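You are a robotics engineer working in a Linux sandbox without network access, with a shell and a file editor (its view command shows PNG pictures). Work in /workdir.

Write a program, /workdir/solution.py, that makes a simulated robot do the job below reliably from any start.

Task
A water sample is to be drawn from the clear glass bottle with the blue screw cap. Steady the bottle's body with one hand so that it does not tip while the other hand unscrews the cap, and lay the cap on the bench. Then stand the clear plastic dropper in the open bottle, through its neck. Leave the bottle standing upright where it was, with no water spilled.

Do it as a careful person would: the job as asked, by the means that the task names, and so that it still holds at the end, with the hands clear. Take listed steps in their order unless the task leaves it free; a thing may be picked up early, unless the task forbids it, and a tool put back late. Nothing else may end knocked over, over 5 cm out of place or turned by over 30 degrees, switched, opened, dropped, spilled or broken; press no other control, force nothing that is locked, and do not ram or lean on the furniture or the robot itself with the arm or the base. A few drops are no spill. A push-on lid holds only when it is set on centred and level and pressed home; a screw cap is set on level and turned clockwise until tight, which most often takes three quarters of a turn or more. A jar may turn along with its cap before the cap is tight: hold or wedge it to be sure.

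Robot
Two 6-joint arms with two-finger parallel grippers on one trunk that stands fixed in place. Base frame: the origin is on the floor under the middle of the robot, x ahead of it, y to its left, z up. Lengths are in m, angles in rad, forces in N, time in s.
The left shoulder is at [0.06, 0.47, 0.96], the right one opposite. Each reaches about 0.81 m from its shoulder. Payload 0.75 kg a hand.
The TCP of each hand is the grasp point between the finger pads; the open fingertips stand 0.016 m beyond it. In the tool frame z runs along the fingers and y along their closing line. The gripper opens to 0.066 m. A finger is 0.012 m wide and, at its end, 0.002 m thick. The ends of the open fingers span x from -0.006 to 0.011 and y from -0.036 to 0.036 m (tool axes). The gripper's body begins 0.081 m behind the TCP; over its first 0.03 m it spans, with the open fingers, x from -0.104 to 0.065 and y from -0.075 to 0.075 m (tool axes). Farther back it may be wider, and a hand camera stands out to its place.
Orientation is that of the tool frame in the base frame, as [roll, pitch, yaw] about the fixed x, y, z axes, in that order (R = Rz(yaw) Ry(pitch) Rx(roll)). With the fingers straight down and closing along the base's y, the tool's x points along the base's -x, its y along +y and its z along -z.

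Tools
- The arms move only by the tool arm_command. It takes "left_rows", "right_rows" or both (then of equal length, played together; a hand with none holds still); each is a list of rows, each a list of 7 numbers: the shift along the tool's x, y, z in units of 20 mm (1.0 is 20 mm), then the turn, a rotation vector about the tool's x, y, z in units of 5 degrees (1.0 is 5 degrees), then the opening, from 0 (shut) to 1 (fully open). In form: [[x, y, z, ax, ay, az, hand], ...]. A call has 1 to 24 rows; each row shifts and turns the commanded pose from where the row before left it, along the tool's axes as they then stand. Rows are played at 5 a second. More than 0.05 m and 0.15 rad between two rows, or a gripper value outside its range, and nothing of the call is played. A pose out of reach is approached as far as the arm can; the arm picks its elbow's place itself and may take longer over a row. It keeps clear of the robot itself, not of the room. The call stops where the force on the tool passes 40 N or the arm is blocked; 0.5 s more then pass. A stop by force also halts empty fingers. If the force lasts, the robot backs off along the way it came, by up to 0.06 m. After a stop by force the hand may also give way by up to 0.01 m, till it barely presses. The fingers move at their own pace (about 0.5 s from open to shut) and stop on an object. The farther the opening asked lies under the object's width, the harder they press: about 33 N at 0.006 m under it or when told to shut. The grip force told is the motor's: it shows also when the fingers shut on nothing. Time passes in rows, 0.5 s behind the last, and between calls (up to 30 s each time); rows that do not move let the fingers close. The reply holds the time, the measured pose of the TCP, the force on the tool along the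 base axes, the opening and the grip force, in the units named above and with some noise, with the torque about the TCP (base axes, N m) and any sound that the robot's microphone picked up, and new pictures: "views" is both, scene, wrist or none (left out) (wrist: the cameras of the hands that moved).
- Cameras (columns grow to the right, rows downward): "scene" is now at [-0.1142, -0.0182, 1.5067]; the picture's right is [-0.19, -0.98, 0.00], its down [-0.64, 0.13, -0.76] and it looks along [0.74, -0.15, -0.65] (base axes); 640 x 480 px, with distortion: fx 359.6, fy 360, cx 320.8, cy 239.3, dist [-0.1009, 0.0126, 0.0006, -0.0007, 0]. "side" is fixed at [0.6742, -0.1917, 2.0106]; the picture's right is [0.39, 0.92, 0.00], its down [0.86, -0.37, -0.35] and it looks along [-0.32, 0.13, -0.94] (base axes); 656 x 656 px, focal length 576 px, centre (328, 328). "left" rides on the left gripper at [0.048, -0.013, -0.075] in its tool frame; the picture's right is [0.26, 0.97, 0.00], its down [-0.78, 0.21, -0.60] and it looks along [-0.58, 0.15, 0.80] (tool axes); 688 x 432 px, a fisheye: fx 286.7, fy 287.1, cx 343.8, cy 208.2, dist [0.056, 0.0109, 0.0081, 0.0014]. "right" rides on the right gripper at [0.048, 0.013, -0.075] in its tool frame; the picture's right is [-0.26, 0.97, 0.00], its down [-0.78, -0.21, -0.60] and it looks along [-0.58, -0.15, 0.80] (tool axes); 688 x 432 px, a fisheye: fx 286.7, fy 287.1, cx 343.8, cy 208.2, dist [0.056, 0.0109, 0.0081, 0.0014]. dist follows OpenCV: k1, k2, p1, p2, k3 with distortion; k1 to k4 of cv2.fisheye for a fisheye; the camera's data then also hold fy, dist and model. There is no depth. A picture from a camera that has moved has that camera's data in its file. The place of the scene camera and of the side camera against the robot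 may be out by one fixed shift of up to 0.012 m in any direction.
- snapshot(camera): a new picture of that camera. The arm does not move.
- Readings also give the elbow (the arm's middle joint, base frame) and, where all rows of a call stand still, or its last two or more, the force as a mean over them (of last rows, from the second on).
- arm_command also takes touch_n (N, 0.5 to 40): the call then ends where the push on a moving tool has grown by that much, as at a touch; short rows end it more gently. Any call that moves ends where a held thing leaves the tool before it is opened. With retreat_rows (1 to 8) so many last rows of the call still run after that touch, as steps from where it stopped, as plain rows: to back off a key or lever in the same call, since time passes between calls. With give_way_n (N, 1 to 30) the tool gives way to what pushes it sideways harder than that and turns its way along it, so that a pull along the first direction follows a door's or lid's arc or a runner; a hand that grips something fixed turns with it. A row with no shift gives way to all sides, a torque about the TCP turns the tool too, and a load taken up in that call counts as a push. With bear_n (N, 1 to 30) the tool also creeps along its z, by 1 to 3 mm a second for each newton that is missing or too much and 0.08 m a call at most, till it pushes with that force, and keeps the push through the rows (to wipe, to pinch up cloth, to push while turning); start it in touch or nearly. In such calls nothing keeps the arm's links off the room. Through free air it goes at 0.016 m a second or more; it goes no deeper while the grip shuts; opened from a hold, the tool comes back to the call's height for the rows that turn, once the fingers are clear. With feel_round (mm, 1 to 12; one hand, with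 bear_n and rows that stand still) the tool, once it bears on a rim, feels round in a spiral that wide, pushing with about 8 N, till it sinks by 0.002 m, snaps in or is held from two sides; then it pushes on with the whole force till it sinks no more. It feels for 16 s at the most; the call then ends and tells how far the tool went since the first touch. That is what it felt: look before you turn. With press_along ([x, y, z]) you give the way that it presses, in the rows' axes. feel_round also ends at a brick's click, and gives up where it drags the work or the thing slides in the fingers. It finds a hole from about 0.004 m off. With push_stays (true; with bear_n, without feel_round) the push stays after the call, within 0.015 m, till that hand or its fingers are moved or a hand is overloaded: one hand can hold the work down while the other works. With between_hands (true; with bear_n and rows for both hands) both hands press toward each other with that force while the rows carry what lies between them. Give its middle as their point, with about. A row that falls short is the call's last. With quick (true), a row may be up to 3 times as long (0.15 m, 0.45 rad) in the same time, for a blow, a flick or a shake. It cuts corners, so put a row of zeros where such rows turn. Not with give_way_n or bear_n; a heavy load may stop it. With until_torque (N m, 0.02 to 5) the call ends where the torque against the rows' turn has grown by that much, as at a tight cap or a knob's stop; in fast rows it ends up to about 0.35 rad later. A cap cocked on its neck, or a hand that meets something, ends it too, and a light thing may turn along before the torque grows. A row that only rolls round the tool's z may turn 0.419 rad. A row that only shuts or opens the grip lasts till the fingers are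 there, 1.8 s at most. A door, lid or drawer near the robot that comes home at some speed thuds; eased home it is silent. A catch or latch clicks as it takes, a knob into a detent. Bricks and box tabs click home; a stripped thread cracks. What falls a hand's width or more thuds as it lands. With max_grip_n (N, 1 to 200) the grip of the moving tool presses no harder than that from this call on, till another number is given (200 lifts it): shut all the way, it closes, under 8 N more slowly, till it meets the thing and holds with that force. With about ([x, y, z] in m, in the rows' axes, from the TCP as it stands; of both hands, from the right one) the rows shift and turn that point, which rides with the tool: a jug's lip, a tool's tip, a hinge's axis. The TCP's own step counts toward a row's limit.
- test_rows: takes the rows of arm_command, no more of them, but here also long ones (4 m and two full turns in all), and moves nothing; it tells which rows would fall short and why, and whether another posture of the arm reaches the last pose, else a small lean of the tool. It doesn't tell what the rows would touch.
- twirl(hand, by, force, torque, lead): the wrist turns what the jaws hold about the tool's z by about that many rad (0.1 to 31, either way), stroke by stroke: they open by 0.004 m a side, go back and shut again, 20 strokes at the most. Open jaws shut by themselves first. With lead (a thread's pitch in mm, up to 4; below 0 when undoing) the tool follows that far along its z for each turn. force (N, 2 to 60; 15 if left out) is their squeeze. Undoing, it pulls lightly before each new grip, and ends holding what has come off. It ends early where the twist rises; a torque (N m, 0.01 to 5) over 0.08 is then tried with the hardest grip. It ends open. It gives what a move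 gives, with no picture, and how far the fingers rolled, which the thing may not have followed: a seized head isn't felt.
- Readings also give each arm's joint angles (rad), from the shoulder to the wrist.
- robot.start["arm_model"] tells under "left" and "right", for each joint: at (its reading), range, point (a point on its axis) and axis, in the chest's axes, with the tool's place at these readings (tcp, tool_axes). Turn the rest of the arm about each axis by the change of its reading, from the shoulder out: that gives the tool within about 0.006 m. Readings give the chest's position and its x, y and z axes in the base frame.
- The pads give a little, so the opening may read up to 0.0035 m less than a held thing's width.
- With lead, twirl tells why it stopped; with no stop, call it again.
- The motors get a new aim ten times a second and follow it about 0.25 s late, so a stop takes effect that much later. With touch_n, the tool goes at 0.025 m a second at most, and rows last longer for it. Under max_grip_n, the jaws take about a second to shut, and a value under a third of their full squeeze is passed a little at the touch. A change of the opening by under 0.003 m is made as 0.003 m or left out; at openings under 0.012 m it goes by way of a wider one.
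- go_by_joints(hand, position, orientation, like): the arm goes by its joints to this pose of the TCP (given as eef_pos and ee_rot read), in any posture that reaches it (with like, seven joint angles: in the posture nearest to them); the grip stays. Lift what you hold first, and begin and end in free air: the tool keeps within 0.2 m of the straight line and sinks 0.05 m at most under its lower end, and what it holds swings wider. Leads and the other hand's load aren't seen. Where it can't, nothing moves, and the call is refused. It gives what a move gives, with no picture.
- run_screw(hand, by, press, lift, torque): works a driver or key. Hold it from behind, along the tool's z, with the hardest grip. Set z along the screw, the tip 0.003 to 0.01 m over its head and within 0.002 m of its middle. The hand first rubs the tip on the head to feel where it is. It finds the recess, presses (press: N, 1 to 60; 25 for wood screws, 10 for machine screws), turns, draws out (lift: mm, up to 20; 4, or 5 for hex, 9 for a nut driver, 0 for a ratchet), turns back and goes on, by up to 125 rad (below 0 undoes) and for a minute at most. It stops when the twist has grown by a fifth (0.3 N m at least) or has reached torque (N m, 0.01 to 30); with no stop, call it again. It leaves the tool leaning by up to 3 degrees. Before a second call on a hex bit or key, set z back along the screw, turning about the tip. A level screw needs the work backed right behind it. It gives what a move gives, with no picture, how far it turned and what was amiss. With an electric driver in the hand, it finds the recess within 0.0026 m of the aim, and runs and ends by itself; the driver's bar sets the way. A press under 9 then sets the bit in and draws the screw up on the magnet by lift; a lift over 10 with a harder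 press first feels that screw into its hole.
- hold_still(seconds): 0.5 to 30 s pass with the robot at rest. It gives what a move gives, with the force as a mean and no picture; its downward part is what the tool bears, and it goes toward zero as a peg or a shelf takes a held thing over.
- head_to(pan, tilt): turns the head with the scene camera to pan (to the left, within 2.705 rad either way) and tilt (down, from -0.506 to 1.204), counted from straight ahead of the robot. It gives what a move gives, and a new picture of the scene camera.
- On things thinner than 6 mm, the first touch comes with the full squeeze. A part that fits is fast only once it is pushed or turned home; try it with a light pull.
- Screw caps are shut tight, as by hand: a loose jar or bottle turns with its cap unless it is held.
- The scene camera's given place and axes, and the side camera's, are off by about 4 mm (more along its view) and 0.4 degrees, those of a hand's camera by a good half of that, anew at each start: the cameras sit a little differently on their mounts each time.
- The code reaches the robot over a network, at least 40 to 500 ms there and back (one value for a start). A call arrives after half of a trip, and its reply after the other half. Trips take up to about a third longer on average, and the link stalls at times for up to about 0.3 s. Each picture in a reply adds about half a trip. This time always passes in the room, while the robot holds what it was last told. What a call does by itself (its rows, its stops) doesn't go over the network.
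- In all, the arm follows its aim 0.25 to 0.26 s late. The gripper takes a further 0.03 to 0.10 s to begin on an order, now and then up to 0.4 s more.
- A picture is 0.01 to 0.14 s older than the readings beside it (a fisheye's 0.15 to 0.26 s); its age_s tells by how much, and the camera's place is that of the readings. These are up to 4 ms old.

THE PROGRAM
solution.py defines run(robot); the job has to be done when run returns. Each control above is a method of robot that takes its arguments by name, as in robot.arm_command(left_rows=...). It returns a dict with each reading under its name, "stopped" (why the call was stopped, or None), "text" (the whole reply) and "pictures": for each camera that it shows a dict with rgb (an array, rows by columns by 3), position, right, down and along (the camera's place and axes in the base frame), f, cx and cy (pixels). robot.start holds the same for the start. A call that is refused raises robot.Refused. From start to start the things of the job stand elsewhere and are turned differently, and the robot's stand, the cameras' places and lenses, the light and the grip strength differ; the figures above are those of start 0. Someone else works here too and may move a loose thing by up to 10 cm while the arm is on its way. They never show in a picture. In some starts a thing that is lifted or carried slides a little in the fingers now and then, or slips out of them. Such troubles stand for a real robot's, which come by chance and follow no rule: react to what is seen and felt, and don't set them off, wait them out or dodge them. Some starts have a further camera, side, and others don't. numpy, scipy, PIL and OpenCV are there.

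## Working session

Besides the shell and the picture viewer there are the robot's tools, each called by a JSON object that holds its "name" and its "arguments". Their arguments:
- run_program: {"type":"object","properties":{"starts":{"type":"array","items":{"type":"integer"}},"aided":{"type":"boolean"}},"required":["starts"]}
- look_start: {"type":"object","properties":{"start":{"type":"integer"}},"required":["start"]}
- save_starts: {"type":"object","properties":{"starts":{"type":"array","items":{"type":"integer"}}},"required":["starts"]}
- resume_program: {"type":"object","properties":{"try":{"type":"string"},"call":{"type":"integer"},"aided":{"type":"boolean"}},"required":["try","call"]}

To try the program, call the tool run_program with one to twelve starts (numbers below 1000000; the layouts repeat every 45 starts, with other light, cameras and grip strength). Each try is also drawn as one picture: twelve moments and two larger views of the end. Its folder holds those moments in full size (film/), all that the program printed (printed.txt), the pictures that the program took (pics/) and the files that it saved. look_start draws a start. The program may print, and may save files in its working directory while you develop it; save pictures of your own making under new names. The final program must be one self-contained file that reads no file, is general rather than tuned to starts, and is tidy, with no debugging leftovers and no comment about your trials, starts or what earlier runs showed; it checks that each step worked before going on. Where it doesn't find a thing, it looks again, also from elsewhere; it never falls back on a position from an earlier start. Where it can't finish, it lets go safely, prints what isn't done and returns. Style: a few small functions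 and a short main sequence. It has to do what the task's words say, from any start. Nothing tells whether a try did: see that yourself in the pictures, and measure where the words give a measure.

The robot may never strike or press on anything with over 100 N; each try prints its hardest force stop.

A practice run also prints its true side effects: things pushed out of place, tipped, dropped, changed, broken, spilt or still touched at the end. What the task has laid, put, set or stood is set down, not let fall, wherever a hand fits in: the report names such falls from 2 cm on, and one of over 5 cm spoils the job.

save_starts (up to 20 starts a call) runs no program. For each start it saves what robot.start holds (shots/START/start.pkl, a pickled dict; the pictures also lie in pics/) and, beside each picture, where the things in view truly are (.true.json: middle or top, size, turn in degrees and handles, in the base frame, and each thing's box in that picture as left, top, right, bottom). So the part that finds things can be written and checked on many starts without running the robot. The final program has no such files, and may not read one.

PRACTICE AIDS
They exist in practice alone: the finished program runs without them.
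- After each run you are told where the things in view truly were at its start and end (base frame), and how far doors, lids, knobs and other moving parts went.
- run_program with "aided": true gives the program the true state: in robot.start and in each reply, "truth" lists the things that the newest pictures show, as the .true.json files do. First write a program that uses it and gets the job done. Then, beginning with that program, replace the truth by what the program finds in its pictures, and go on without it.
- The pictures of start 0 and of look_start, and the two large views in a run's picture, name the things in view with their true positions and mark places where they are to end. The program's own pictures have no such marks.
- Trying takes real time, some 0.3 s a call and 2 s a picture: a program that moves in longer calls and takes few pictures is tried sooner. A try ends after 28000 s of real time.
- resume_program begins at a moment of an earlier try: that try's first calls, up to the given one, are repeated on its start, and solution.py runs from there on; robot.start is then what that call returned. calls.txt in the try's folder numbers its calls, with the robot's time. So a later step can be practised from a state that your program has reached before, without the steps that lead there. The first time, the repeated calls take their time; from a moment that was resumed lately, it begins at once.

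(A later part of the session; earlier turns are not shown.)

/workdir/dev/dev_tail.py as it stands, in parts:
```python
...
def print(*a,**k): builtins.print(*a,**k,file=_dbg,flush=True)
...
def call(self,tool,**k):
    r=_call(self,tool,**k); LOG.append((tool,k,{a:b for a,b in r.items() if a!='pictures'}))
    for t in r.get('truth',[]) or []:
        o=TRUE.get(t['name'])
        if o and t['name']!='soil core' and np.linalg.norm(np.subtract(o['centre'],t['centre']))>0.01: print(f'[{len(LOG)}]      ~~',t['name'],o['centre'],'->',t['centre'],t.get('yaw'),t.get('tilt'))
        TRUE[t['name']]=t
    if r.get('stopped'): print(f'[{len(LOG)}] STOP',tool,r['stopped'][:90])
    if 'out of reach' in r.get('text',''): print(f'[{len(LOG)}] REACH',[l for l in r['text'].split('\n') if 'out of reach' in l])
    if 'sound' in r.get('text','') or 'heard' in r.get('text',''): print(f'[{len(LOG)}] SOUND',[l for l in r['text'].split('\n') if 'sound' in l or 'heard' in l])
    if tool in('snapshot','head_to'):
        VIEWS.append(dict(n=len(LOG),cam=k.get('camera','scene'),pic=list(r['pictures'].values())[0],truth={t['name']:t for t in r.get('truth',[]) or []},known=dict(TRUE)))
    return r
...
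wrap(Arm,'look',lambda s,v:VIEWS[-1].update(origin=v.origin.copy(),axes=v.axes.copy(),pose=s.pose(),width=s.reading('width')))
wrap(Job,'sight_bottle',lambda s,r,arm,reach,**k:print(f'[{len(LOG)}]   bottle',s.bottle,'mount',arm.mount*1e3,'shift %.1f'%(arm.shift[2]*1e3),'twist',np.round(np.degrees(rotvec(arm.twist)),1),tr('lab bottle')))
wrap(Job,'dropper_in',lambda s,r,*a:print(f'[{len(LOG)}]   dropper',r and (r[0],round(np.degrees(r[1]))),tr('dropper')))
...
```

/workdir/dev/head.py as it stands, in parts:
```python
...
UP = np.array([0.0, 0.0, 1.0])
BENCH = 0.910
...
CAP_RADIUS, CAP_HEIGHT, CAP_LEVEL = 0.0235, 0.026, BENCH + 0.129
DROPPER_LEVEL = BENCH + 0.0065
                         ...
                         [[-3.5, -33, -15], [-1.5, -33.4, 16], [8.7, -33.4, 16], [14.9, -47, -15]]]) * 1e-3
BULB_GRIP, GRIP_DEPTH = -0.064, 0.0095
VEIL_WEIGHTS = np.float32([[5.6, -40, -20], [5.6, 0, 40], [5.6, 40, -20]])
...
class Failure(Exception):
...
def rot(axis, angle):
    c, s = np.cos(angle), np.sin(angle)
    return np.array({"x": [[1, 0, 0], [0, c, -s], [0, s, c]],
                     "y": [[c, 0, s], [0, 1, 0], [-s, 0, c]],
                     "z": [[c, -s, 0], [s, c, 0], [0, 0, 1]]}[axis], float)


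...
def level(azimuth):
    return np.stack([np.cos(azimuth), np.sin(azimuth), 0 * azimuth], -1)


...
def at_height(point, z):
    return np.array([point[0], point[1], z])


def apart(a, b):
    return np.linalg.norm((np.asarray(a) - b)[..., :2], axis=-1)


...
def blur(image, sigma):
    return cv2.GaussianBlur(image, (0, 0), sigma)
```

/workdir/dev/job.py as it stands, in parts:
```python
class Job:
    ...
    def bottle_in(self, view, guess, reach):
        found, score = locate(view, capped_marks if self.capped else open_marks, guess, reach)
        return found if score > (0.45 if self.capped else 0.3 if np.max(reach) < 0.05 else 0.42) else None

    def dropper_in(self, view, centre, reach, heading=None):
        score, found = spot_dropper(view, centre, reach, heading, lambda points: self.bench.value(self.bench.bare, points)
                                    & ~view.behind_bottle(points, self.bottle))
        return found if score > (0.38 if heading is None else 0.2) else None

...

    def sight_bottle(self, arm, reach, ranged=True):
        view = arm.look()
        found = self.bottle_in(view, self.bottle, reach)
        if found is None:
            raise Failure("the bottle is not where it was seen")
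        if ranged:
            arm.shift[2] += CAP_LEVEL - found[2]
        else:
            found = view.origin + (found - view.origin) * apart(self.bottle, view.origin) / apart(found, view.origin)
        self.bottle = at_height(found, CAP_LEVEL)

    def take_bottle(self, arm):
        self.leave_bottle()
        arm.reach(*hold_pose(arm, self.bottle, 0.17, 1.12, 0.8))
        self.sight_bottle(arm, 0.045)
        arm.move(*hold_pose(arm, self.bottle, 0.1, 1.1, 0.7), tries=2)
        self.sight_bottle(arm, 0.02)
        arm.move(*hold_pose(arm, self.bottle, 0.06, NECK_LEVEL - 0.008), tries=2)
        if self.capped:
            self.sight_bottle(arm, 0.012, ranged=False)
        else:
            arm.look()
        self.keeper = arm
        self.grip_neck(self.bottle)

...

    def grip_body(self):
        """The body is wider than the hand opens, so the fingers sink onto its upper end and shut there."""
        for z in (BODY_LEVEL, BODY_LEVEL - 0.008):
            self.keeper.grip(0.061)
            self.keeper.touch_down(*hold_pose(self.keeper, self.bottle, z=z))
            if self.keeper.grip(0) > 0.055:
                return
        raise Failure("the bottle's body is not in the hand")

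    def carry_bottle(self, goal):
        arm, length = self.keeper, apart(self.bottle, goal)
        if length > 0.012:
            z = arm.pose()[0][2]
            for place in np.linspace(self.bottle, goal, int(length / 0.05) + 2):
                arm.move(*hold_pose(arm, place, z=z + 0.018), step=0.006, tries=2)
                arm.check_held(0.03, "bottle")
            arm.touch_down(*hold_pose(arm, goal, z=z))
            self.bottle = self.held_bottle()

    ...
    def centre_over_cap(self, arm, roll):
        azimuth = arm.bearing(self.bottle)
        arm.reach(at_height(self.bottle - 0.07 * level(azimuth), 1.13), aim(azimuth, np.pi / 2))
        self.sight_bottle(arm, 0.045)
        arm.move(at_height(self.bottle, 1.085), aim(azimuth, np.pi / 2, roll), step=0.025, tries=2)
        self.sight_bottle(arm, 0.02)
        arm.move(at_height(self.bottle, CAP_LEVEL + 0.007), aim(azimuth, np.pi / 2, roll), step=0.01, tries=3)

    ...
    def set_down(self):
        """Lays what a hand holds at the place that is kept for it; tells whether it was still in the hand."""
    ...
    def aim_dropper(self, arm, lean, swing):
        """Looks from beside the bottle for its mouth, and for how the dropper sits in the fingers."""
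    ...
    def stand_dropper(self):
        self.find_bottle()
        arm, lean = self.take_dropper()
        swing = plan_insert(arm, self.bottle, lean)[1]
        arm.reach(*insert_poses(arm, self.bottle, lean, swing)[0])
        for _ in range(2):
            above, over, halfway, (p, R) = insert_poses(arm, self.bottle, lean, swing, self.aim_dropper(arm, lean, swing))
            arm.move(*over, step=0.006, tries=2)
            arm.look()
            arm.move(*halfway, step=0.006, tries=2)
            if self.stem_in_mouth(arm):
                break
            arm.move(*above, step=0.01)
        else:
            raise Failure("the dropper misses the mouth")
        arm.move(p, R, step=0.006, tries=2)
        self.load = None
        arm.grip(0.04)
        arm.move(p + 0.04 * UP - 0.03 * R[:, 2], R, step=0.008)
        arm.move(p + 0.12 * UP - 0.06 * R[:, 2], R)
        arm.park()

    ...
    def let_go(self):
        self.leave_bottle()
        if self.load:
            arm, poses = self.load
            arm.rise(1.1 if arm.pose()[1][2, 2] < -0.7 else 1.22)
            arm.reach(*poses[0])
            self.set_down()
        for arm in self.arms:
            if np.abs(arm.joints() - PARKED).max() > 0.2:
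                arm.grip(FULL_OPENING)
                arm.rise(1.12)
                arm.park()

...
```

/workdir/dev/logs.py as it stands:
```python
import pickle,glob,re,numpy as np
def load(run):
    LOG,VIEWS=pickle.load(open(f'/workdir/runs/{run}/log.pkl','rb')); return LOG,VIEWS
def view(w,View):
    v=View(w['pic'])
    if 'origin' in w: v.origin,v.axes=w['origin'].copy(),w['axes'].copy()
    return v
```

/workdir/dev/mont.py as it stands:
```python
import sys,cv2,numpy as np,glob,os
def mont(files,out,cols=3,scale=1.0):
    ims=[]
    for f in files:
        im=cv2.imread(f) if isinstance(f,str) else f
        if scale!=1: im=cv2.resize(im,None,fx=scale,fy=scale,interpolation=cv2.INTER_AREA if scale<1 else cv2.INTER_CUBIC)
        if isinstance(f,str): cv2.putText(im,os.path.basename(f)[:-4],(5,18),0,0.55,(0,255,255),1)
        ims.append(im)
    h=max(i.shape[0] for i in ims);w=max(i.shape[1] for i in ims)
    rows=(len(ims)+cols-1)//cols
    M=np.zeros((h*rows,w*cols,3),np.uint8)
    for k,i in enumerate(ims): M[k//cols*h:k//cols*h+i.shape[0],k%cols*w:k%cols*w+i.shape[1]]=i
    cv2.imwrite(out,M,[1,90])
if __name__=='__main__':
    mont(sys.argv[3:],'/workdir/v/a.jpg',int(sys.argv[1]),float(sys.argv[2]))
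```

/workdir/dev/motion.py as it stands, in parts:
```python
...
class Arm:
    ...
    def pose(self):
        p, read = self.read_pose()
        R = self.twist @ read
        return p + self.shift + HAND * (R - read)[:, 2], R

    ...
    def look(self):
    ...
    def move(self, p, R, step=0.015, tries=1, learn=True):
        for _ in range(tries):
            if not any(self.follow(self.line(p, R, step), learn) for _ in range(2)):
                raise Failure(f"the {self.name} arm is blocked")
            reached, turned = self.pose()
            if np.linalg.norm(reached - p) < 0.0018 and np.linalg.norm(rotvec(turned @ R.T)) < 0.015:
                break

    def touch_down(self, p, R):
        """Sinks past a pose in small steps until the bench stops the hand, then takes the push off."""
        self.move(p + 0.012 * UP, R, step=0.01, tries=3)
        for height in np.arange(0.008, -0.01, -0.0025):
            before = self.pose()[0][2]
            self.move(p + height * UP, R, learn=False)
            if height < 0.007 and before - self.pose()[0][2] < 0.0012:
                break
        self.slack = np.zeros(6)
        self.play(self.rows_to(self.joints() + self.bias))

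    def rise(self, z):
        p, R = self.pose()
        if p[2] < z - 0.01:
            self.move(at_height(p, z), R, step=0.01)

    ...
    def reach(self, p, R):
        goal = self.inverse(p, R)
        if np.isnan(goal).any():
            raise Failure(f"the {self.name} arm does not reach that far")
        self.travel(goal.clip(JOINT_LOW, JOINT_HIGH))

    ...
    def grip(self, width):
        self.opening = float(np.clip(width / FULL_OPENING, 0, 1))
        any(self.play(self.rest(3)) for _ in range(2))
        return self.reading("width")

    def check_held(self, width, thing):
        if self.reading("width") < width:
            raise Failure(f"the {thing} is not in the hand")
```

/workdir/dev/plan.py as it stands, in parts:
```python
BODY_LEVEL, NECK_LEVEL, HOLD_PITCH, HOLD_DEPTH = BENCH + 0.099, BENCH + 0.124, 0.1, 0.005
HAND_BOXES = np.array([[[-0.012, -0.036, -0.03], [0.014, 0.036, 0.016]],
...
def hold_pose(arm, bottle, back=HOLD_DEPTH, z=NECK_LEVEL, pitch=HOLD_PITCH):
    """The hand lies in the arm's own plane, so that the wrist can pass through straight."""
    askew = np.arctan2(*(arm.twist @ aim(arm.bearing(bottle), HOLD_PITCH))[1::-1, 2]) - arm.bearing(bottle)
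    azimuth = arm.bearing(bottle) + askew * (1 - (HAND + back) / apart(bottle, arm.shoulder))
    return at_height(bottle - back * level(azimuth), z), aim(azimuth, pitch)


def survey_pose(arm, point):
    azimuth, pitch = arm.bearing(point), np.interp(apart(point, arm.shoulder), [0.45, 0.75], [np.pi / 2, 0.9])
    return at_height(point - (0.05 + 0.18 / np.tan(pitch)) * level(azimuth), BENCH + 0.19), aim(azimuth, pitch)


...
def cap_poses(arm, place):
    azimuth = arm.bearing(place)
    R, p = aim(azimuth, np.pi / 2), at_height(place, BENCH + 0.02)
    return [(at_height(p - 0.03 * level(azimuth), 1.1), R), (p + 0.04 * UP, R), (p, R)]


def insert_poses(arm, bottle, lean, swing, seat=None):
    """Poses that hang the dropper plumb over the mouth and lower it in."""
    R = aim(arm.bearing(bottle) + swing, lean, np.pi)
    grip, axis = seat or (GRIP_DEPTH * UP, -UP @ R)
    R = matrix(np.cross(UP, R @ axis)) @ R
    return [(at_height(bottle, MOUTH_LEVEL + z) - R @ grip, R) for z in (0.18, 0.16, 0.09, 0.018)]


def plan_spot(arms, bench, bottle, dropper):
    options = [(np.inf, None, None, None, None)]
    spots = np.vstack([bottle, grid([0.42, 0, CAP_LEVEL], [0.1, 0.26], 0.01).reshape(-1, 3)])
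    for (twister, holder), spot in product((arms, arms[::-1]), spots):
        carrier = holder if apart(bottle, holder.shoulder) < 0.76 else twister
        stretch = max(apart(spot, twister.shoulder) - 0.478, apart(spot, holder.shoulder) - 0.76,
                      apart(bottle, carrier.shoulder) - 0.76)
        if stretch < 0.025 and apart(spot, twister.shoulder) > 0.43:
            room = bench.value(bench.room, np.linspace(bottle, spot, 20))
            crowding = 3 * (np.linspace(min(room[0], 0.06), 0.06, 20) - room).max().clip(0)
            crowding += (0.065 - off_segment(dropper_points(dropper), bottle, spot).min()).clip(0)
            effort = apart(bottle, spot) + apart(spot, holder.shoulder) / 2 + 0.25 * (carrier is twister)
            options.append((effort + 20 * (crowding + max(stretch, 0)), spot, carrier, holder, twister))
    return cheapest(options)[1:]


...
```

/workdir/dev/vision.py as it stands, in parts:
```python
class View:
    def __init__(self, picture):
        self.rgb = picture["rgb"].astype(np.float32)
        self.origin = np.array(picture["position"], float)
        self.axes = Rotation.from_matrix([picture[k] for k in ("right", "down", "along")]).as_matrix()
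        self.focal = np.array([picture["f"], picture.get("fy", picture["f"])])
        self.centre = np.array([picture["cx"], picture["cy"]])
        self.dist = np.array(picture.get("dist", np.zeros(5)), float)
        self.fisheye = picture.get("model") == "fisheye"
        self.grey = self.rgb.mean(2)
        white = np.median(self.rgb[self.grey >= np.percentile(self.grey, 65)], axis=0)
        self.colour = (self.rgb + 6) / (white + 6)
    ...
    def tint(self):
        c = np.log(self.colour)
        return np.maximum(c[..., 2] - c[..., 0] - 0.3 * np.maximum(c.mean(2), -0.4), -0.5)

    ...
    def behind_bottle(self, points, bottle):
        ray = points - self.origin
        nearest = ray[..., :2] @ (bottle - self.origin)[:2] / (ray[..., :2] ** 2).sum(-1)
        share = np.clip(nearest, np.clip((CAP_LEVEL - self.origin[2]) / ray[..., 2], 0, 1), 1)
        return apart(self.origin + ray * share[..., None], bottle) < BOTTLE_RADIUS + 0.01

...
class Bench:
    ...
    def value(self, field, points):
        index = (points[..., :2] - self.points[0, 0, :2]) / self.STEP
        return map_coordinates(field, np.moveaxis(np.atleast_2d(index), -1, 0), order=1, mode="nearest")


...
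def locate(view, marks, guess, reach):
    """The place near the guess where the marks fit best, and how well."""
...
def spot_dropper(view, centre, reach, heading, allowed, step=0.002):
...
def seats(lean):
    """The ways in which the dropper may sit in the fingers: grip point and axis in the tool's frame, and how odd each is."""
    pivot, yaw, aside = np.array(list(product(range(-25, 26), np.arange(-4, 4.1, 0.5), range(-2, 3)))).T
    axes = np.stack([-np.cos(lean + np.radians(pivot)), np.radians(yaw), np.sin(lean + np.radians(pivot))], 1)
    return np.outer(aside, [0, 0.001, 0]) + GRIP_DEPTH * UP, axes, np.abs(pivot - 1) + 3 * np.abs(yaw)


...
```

View /workdir/v/a.jpg

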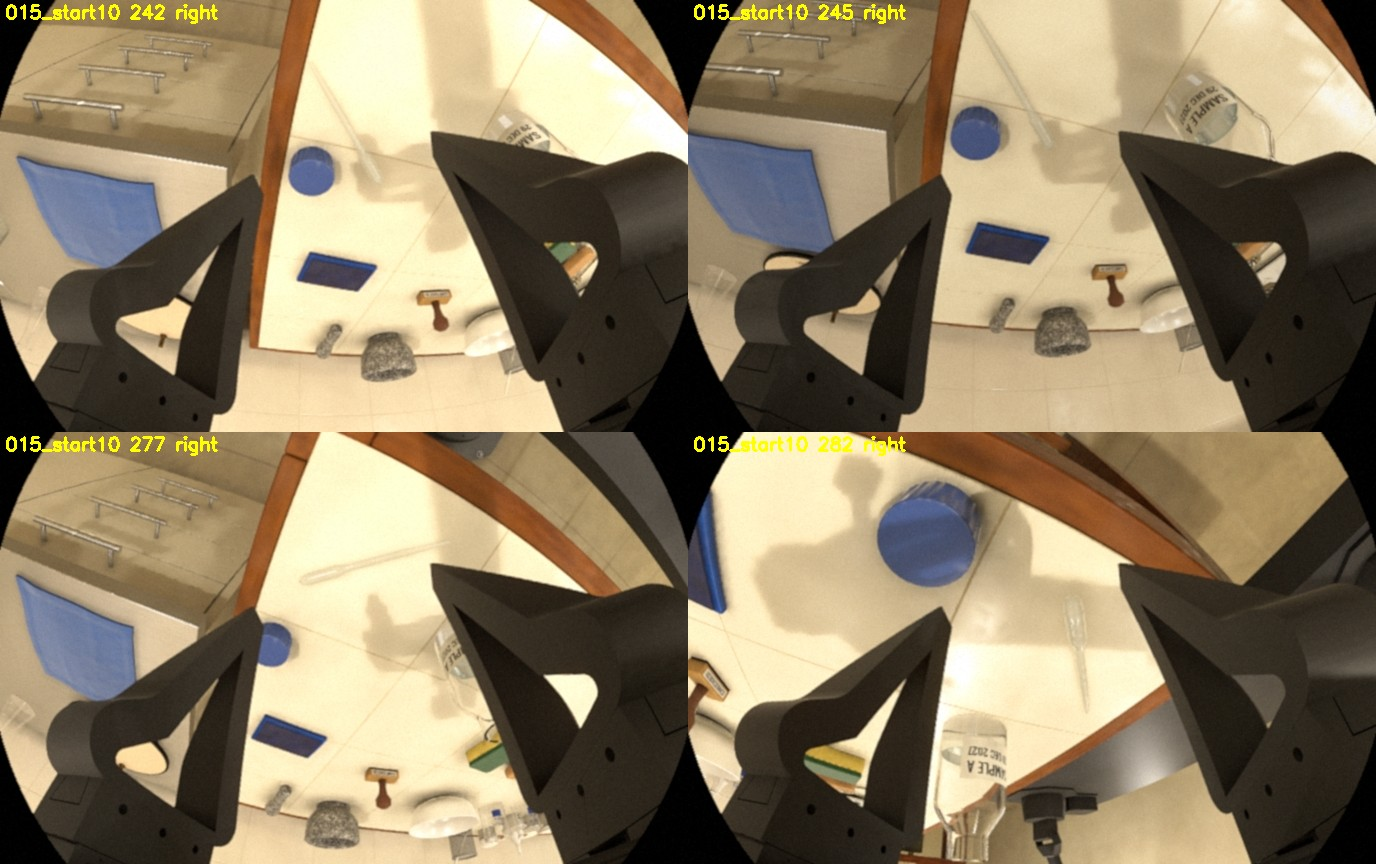

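```bash
cd /workdir/dev && cat > t43.py <<'EOF'
exec(''.join(open(f).read() for f in 'head.py vision.py motion.py plan.py'.split()))
from logs import *
from mont import mont
LOG,V=load('015_start10'); ims=[]
for n in (242,277,282):
    w=[w for w in V if w['n']==n][0]; v=view(w,View)
    rgb=w['pic']['rgb']
    if n==277:
        print(rgb[115:150:2,370].tolist()); print(rgb[135:160:2,325].tolist())
        print([(rgb[...,c]>=250).mean() for c in range(3)])
    t=v.tint(); ims.append(cv2.cvtColor(np.clip(128+blur(t,1)*600,0,255).astype(np.uint8),cv2.COLOR_GRAY2BGR))
    ims.append(np.ascontiguousarray(np.clip((rgb[...,::-1].astype(float)-200)*4.6,0,255).astype(np.uint8)))
mont(ims,'../v/a.jpg',2,1.0)
EOF
python3 t43.py
```

```text
[[254, 255, 210], [253, 252, 211], [255, 254, 210], [253, 249, 205], [255, 249, 204], [253, 237, 192], [241, 223, 179], [244, 227, 183], [240, 220, 177], [243, 222, 176], [255, 243, 199], [254, 252, 208], [255, 253, 210], [255, 255, 215], [252, 253, 210], [252, 255, 212], [255, 255, 213], [255, 255, 214]]
[[252, 237, 191], [239, 220, 174], [238, 222, 179], [255, 241, 206], [245, 228, 192], [239, 220, 175], [231, 210, 167], [250, 232, 185], [255, 245, 199], [255, 250, 207], [255, 255, 213], [255, 254, 211], [255, 253, 211]]
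[np.float64(0.18922265288544357), np.float64(0.056736514857881136), np.float64(1.3458225667527993e-05)]
```

View /workdir/v/a.jpg

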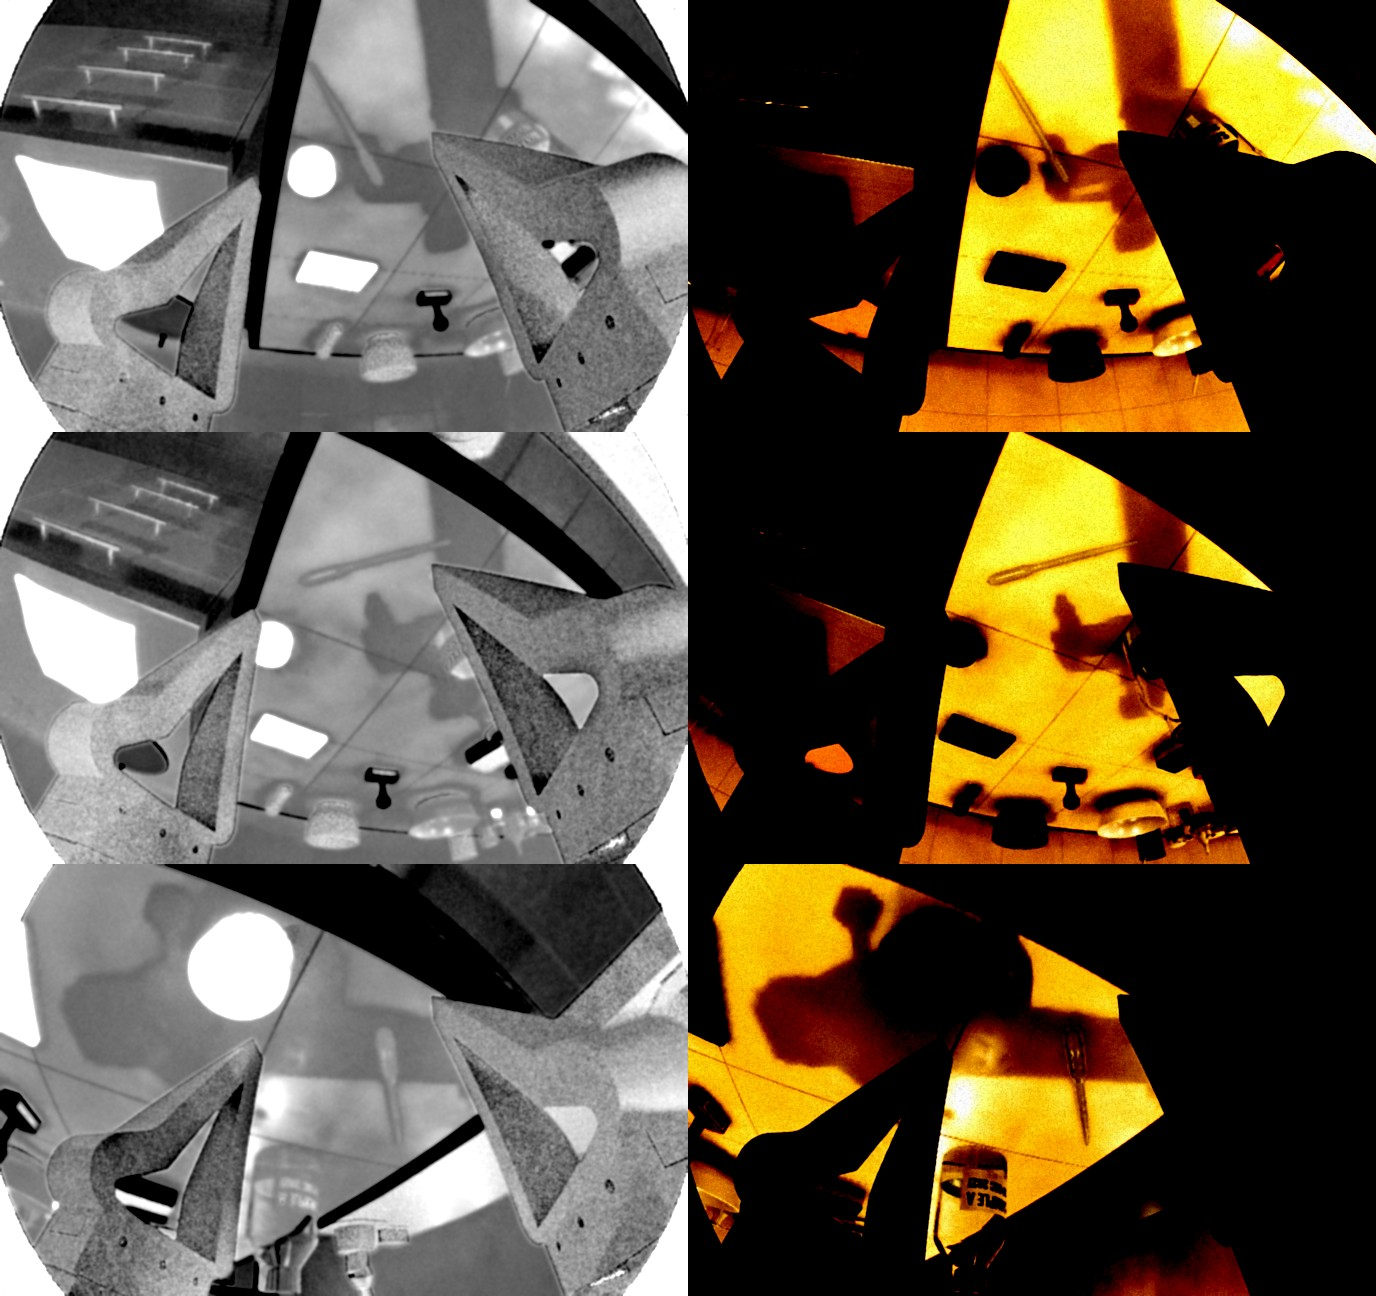

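```bash
cd /workdir/dev && python3 - <<'EOF'
def sub(f,a,b):
    s=open(f).read(); assert s.count(a)==1,(f,a,s.count(a)); open(f,'w').write(s.replace(a,b))
sub('vision.py' if 'class View' in open('vision.py').read() else 'head.py','''class View:
    def __init__(self, picture):
        self.rgb = picture["rgb"].astype(np.float32)
''','''def unclip(rgb):
    """Restores the channels that overexposure has cut off, going by the hue of the brightest sound pixels."""
    clipped = blur(rgb, 1) > 248
    sound = rgb[~clipped.any(2)]
    hue = np.median(sound[sound.sum(1) >= np.percentile(sound.sum(1), 85)], axis=0)
    return np.where(clipped, (rgb / hue).max(2, keepdims=True) * hue, rgb)


class View:
    def __init__(self, picture):
        self.rgb = unclip(picture["rgb"].astype(np.float32))
''')
EOF
cat > t44.py <<'EOF'
exec(''.join(open(f).read() for f in 'head.py vision.py motion.py plan.py'.split()))
from logs import *
import sys
U=unclip
for d in sorted(glob.glob('/workdir/runs/01[45]*/log.pkl')):
    run=d.split('/')[-2]; LOG,V=load(run)
    ns={int(m) for m in re.findall(r'\[(\d+)\]   dropper ',open(d.replace('log.pkl','dbg.txt')).read())}
    v0=View(V[0]['pic']); b,_=locate(v0,capped_marks,np.array([0.5,0,CAP_LEVEL]),[0.26,0.38]); bench=Bench(v0,at_height(b,CAP_LEVEL))
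    for w in V:
        if w['n'] not in ns or 'dropper' not in w['known']: continue
        clip=(w['pic']['rgb'].max(2)>=250).mean()
        if clip<0.02: continue
        t=w['known']['dropper']; c=at_height(t['centre'],DROPPER_LEVEL); bt=at_height(w['known']['lab bottle']['centre'],CAP_LEVEL); o=''
        for unclip in (lambda r:r,U):
            v=view(w,View); near='pose' in w and w['pose'][0][2]<1.03
            s,(p,h)=spot_dropper(v,c,0.035 if near else 0.12,np.radians(t['yaw']) if near else None,lambda q:bench.value(bench.bare,q)&~v.behind_bottle(q,bt))
            e=(p-c)@rot('z',np.radians(t['yaw']))
            o+=' | %.2f (%3d,%3d) %4d'%(s,e[0]*1e3,e[1]*1e3,(np.degrees(h)-t['yaw']+180)%360-180)
        print(run,w['n'],w['cam'],'near' if near else '    ','clip %.2f'%clip,o,flush=True)
EOF
python3 t44.py
```

```text
014_start10 72 right      clip 0.07  | 0.35 ( -4, -9)    1 | 0.48 (  3,-11)   -2
014_start10 79 right      clip 0.11  | 0.34 (-11, -8)    1 | 0.67 (  1, -9)    1
014_start10 86 right      clip 0.11  | 0.33 (-11, -8)    1 | 0.67 (  1, -9)    1
014_start8 2 scene      clip 0.03  | 0.54 (  9, -2)    1 | 0.54 (  9, -2)    1
014_start8 67 scene      clip 0.03  | 0.56 (  6, -2)    1 | 0.56 (  6, -2)    1
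015_start10 215 right      clip 0.10  | 0.34 (-11,-11)    1 | 0.62 (  4,-12)    1
015_start10 220 right near clip 0.07  | 0.46 (-25, -6)    2 | 0.65 ( -1, -4)    0
015_start10 242 right      clip 0.24  | 0.38 (-45, -7)   -1 | 0.64 (  1, -7)   -1
015_start10 248 right      clip 0.18  | 0.47 (-19, -9)    2 | 0.70 (  4, -6)   -1
015_start10 277 right      clip 0.19  | 0.27 (-38,-14) -179 | 0.72 (  8,  3)    1
015_start10 282 right near clip 0.17  | 0.32 (-45,  2)    0 | 0.74 (  6,  1)    0
015_start10 303 right      clip 0.04  | 0.30 (-31,  3)    1 | 0.38 ( 13,  6)   -2
015_start10 307 right near clip 0.19  | 0.30 (-41, -1)  -11 | 0.72 (  4,  1)    0
015_start10 325 right      clip 0.19  | 0.25 (-21,-12) -176 | 0.74 (  5,  6)    1
```

```bash
cd /workdir && grep -n -B22 -A6 "\[53\] STOP" runs/015_start10/dbg.txt | cut -c1-200; grep -n -B14 -A2 "cap is not in the hand" runs/015_start11/dbg.txt | cut -c1-200; cd dev; python3 - <<'EOF'
from logs import *
LOG,V=load('015_start10')
print(LOG[52][2]['text'])
for i in range(45,55): print(i+1, LOG[i][2].get('right_joint angles'), LOG[i][2].get('right_ee_rot'),LOG[i][2].get('left_eef_pos'),LOG[i][2].get('left_width'))
EOF
```

```text
36-CARRIED [ 0.38  -0.121  1.039] lab bottle [0.379, -0.115, 0.978] yaw 19.0 tilt 1;
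37-[28]   l grip 0.061 -> 0.0614
38-[30] l mv [ 0.377 -0.116  1.021] err [-1.1  0.1 -0.2] [ 0.1  0.2 -0.2] w 0.0614 F [1 0 4] b [  0 -19  -1  -3 -12  -4] t 46.6
39-[31] l mv [ 0.379 -0.116  1.017] err [ 0.9  0.6 -0.1] [0.2 0.2 0.1] w 0.0614 F [ 2 -3  6] b [  0 -19  -1  -3 -12  -4] t 47.6
40-[32] l mv [ 0.379 -0.116  1.016] err [1.  0.3 1.2] [ 0.1 -0.2  0.2] w 0.0614 F [ 3 -3  6] b [  0 -19  -1  -3 -12  -4] t 48.7
41-[34]   l grip 0.000 -> 0.0508
42-[35]   l grip 0.061 -> 0.0611
43-[36] l mv [ 0.379 -0.116  1.014] err [0.8 0.5 1. ] [-0.2  0.1  0.4] w 0.0611 F [ 2 -2  5] b [  0 -18  -1  13 -10 -14] t 53.8
44-[37] l mv [ 0.378 -0.117  1.01 ] err [-0.4 -0.7  0.6] [-0.3 -0.2 -0.2] w 0.0611 F [ 2 -3  8] b [  0 -18  -1  13 -10 -14] t 54.9
45-[38] l mv [ 0.378 -0.117  1.008] err [ 0.2 -0.2  1.9] [-0.2 -0.2 -0.2] w 0.0611 F [-1  1  6] b [  0 -18  -1  13 -10 -14] t 55.9
46-[40]   l grip 0.000 -> 0.0594
47-BODY 0.0594 1.009684711923638
48-[41] r travel [ 0.332 -0.167  1.122]  w 0.066 F [-12 -15 -12] b [-14 -18  -3   9   3 -13] t 61.6
49-      dq [14. 18.  3. -9. -3. 13.]
50-   locate 0.73 [ 0.38  -0.105  1.033]
51-[42]   bottle [ 0.38  -0.105  1.039] mount [0. 0. 0.] shift 6.5 twist [ 0.5  1.8 -3.1] lab bottle [0.379, -0.115, 0.978] yaw 17.0 tilt 0;
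52-[45] r mv [ 0.38  -0.105  1.085] err [-0.  -0.1 -0.3] [ 0.   0.1 -0.1] w 0.066 F [21 24 13] b [ -5 -27   9  11  -8  -4] t 70.9
53-   locate 0.71 [ 0.369 -0.111  1.044]
54-[46]   bottle [ 0.369 -0.111  1.039] mount [ 2.029  0.654 -0.09 ] shift 2.0 twist [ 0.4  2.8 -3.5] lab bottle [0.379, -0.115, 0.978] yaw 17.0 tilt 0;
55-[49] r mv [ 0.368 -0.111  1.05 ] err [-0.2  0.1  3.7] [ 0.4 -0.3  0. ] w 0.0657 F [ 2  0 17] b [-4  1  4  8  4 -7] t 75.6
56-[50]   r grip 0.000 -> 0.0446
57-[52]   r grip 0.058 -> 0.0578
58:[53] STOP arm_command stopped in row 8 (right hand): the arm was blocked (hand on the other arm); the commanded 
59-[54]   r grip 0.000 -> 0.0446
60-[56]   r grip 0.058 -> 0.0492
61-[58]   r grip 0.000 -> 0.0535
62-Trouble: the cap is not in the hand.
63-[59]      ~~ lab bottle [0.381, -0.114, 0.978] -> [0.395, -0.123, 0.98] -24.0 4
64-[59]      ~~ cap [0.381, -0.115, 1.042] -> [0.392, -0.126, 1.044] -76.0 4
111-[101]   l grip 0.000 -> 0.0553
112-BODY 0.0553 1.0152191821716943
113-[102] r travel [ 0.374 -0.195  1.129]  w 0.0659 F [-15 -12 -13] b [ -8 -24   9   4   1  -2] t 177.6
114-      dq [  9.   8.  -8. -12.  -2.  10.]
115-   locate 0.77 [ 0.41  -0.148  1.034]
116-[103]   bottle [ 0.41  -0.148  1.039] mount [0.599 0.707 1.164] shift 7.5 twist [-0.2  2.  -1.4] lab bottle [0.415, -0.153, 0.978] yaw 137.0 tilt 0;
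117-[106] r mv [ 0.409 -0.15   1.084] err [-1.  -1.2 -0.8] [-0.  -0.2 -0.1] w 0.0659 F [20 18 12] b [-12 -18  -4   8   8  -1] t 187.3
118-   locate 0.69 [ 0.409 -0.148  1.045]
119-[107]   bottle [ 0.409 -0.148  1.039] mount [0.599 0.707 1.164] shift 2.0 twist [ 0.3  1.7 -1.4] lab bottle [0.415, -0.153, 0.978] yaw 137.0 tilt 0;
120-[110] r mv [ 0.408 -0.148  1.049] err [-0.6 -0.1  3.5] [ 0.5 -0.2 -0. ] w 0.0659 F [-5 -4 14] b [-12  -2   9   2  -4   5] t 192.0
121-[111]   r grip 0.000 -> 0.0445
122-[113]   r grip 0.058 -> 0.0576
123-[114]      ~~ cap [0.415, -0.153, 1.04] -> [0.424, -0.148, 1.04] -98.0 0
124-[115]   r grip 0.000 -> 0.0395
125:Trouble: the cap is not in the hand.
126-[116]   l grip 0.066 -> 0.0659
127-[117] l mv [ 0.431 -0.144  1.029] err [-0.5 -1.7 -5.4] [ 0.1  0.1 -0.3] w 0.0659 F [-1  1 -8] b [  1 -32   2  -5  -9   4] t 206.6
time: 82.9
left_eef_pos: [0.3796, -0.1176, 1.0207]
left_ee_rot: [3.056, 1.496, 1.972]
left_contact_force: [0.0, -0.2, 1.2]
left_wrist_torque: [0.31, 0.23, 0.01]
left_width: 0.0558
left_finger_force: 30.0
left_joint angles: [1.068, 0.555, 0.0, 1.531, -0.035, -0.44, 0.024]
left_elbow: [0.1599, 0.287, 1.184]
right_eef_pos: [0.3788, -0.1145, 1.0359]
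right_ee_rot: [-3.119, 0.057, 2.773]
right_contact_force: [4.4, 5.6, 4.9]
right_wrist_torque: [-0.27, 0.18, 0.06]
right_width: 0.0578
right_finger_force: 0.1
right_joint angles: [0.866, 0.431, 0.0, 1.047, -0.061, 1.665, 1.229]
right_elbow: [0.176, -0.3341, 1.208]
right joints allow a turn about the tool's z of: [1.745, -4.189]
chest position: [-0.0003, 0.0001, 0.96]
chest axes: [[1.0, 0.0, 0.0001], [0.0, 1.0, -0.0001], [-0.0001, 0.0001, 1.0]]
head pan, tilt: [-0.223, 0.688]
stops so far: 1
stopped in row 8 (right hand): the arm was blocked (hand on the other arm); the commanded pose is now the measured one
46 None None None None
47 [0.86, 0.401, 0.0, 1.052, -0.04, 1.641, 2.269] [3.08, 0.0, 1.728] [0.379, -0.118, 1.0202] 0.0568
48 [0.86, 0.408, 0.0, 1.042, -0.04, 1.655, 2.269] [3.089, 0.007, 1.728] [0.3786, -0.1183, 1.0203] 0.0564
49 [0.86, 0.41, 0.0, 1.042, -0.038, 1.655, 2.265] [3.089, 0.007, 1.731] [0.3786, -0.1182, 1.0203] 0.0564
50 [0.86, 0.419, 0.0, 1.042, -0.042, 1.655, 2.264] [3.095, 0.016, 1.733] [0.3789, -0.1181, 1.0208] 0.0554
51 [0.86, 0.419, 0.0, 1.038, -0.04, 1.656, 0.07] [-3.105, 0.031, -2.354] [0.3791, -0.118, 1.0212] 0.0551
52 [0.862, 0.431, 0.0, 1.047, -0.045, 1.656, 0.059] [-3.098, 0.01, -2.344] [0.3788, -0.1178, 1.0214] 0.0548
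53 [0.866, 0.431, 0.0, 1.047, -0.061, 1.665, 1.229] [-3.119, 0.057, 2.773] [0.3796, -0.1176, 1.0207] 0.0558
54 [0.869, 0.431, 0.0, 1.047, -0.059, 1.662, 1.201] [-3.122, 0.056, 2.803] [0.3779, -0.1189, 1.022] 0.0548
55 [0.862, 0.429, 0.0, 1.045, -0.047, 1.66, -0.878] [-3.107, -0.031, -1.408] [0.3766, -0.1198, 1.0239] 0.0525
```

```bash
cd /workdir/dev && python3 - <<'EOF'
def sub(f,a,b):
    s=open(f).read(); assert s.count(a)==1,(f,a,s.count(a)); open(f,'w').write(s.replace(a,b))
sub('head.py','BULB_GRIP, GRIP_DEPTH = -0.064,','BULB_GRIP, GRIP_DEPTH = -0.058,')
sub('motion.py','''            if height < 0.007 and before - self.pose()[0][2] < 0.0012:''','''            if self.pose()[0][2] > max(before - 0.0012, p[2] + height + 0.003):''')
pf='plan.py' if 'BODY_LEVEL, NECK' in open('plan.py').read() else 'motion.py'
sub(pf,'BENCH + 0.099, BENCH + 0.124','BENCH + 0.093, BENCH + 0.124')
sub('plan.py','''def survey_pose(arm, point):''','''def lookout_pose(arm, bottle):
    far = np.interp(apart(bottle, arm.shoulder), [0.5, 0.72], [0, 1])
    return hold_pose(arm, bottle, 0.1 + 0.07 * far, 1.17 - 0.05 * far, 1.1 - 0.3 * far)


def survey_pose(arm, point):''')
sub('plan.py','''    return [(at_height(p - 0.03 * level(azimuth), 1.1), R), (p + 0.04 * UP, R), (p, R)]''','''    above = at_height(p - max(apart(p, arm.shoulder) - 0.45, 0) * level(azimuth), 1.1)
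    return [(above, R), (p + 0.04 * UP, R), (p, R)]''')
sub('plan.py','(0.18, 0.16, 0.09, 0.018)','(0.18, 0.158, 0.085, 0.014)')
sub('plan.py','''        carrier = holder if apart(bottle, holder.shoulder) < 0.76 else twister''','''        carrier = holder if apart([bottle, spot], holder.shoulder).max() < 0.72 else twister''')
sub('plan.py','''apart(bottle, carrier.shoulder) - 0.76)''','''apart(bottle, carrier.shoulder) - 0.74)''')
sub('job.py','''    def sight_bottle(self, arm, reach, ranged=True):
        view = arm.look()
        found = self.bottle_in(view, self.bottle, reach)
        if found is None:
            raise Failure("the bottle is not where it was seen")
''','''    def sight_bottle(self, arm, reach, needed=True, ranged=True):
        view = arm.look()
        found = self.bottle_in(view, self.bottle, reach)
        if found is None:
            if needed:
                raise Failure("the bottle is not where it was seen")
            return
''')
sub('job.py','''        arm.reach(*hold_pose(arm, self.bottle, 0.17, 1.12, 0.8))
        self.sight_bottle(arm, 0.045)
        arm.move(*hold_pose(arm, self.bottle, 0.1, 1.1, 0.7), tries=2)
        self.sight_bottle(arm, 0.02)
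''','''        arm.reach(*lookout_pose(arm, self.bottle))
        self.sight_bottle(arm, 0.045)
        arm.move(*hold_pose(arm, self.bottle, 0.1, 1.1, 0.7), tries=2)
        self.sight_bottle(arm, 0.02, needed=self.capped)
''')
s=open('job.py').read(); i=s.index('    def grip_body'); j=s.index('    def carry_bottle')
open('job.py','w').write(s[:i]+'''    def grip_body(self):
        """The body is wider than the hand opens, so the fingers bear down on its upper end and shut there."""
        arm = self.keeper
        for z in BODY_LEVEL - np.array([0, 0.005, 0.01]):
            arm.grip(0.064)
            arm.move(*hold_pose(arm, self.bottle, z=BODY_LEVEL + 0.02), step=0.004, tries=2)
            arm.move(*hold_pose(arm, self.bottle, z=z), step=0.003, learn=False)
            if arm.grip(0) > 0.06:
                return
        raise Failure("the bottle's body is not in the hand")

'''+s[j:])
sub('job.py','step=0.006, tries=2)\n                arm.check_held(0.03','step=0.006, tries=3)\n                arm.check_held(0.03')
sub('job.py','CAP_LEVEL + 0.007)','CAP_LEVEL + 0.01)')
sub('job.py','''            above, over, halfway, (p, R) = insert_poses(arm, self.bottle, lean, swing, self.aim_dropper(arm, lean, swing))
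''','''            seat = self.aim_dropper(arm, lean, swing)
            above, over, halfway, (p, R) = insert_poses(arm, self.bottle, lean, swing, seat)
''')
sub('job.py','''            arm.rise(1.1 if arm.pose()[1][2, 2] < -0.7 else 1.22)
            arm.reach(*poses[0])
            self.set_down()
''','''            if np.linalg.norm(arm.pose()[0] - poses[1][0]) > 0.07:
                arm.rise(1.1 if arm.pose()[1][2, 2] < -0.7 else 1.22)
                arm.reach(*poses[0])
            self.set_down()
''')
sub('job.py','(0.38 if heading is None else 0.2)','(0.38 if heading is None else 0.27)')
sub('vision.py','np.arange(-4, 4.1, 0.5)','np.arange(-6, 6.1, 0.5)')
sub('dev_tail.py',"t['name']!='soil core'","t['name'] in ('cap','dropper','lab bottle','sponge')")
sub('dev_tail.py',"lambda s,r,arm,reach,**k:","lambda s,r,arm,*a,**k:")
EOF
sh build.sh dev_tail.py; cat t10.py | head -50; ls ../shots | head -3
```

```text
import time
exec(''.join(open(f).read() for f in 'head.py vision.py motion.py plan.py'.split()))
from data import *
from mont import mont
class Rb: pass
np.set_printoptions(precision=2,suppress=True,linewidth=200)
ims=[]
for i in range(45):
    s,th=start(i); rb=Rb(); rb.start=s; rig=Rig(rb); arms=[Arm(rig,'left'),Arm(rig,'right')]
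    v=View(s['pictures']['scene']); d=th['dropper']; B=spot_cap(v,np.array([0.52,0,CAP_LEVEL]),[0.24,0.36]); b=Bench(v,B)
    D=(at_height(d['centre'],DROPPER_LEVEL),np.radians(d['yaw'])); t=time.time()
    B=at_height(th['lab bottle']['centre'],CAP_LEVEL)
    spot,K,H,T=plan_spot(arms,b,B,D); cap=plan_cap_place(T,b,B if K is H else spot,B,D)
    c,a,g=plan_pick(arms,D,B); D2=None; txt='%.2f %s %s'%(c,a.name[0],g[1:3])
    if c>0.8:
        c,a,g=plan_fetch(arms,D,B); D2=plan_lay(arms,a,g,b,D,B,cap); txt+=' | fetch %.2f %s %s'%(c,a.name[0],np.round(g,3))
        if D2 is not None: c,a,g=plan_pick(arms,D2,B); txt+=' -> %.2f %s %s'%(c,a.name[0],g[1:3])
        else: txt+=' NONE'
    print(i,'K',K.name[0],'H',H.name[0],txt,'t %.1f'%(time.time()-t))
    pts=grid([0.48,0.02,BENCH],[0.28,0.40],0.0025)
    im=(v.sample(v.rgb,pts)[:,:,::-1]*(0.6+0.4*(b.value(b.room,pts)>0))[...,None]).astype(np.uint8).copy()
    q=lambda p:tuple(np.round((np.array(p)[:2]-pts[0,0,:2])/0.0025).astype(int)[::-1])
    for DD,col in((D,(0,0,255)),(D2,(255,0,255))):
        if DD is not None: P=dropper_points(DD); cv2.line(im,q(P[0]),q(P[-1]),col,2); cv2.line(im,q(P[0]),q(P[2]),col,5)
    cv2.circle(im,q(B),14,(255,0,0),2); cv2.circle(im,q(spot),14,(0,160,0) if K is H else (0,140,255),2); cv2.line(im,q(B),q(spot),(0,160,0)); cv2.circle(im,q(cap),9,(255,0,0),-1)
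    im=im[::-1,::-1].copy(); cv2.putText(im,str(i),(5,20),0,0.7,(0,255,255),2); ims.append(im)
mont(ims,'../v/a.jpg',7,0.85)
0
1
10
```

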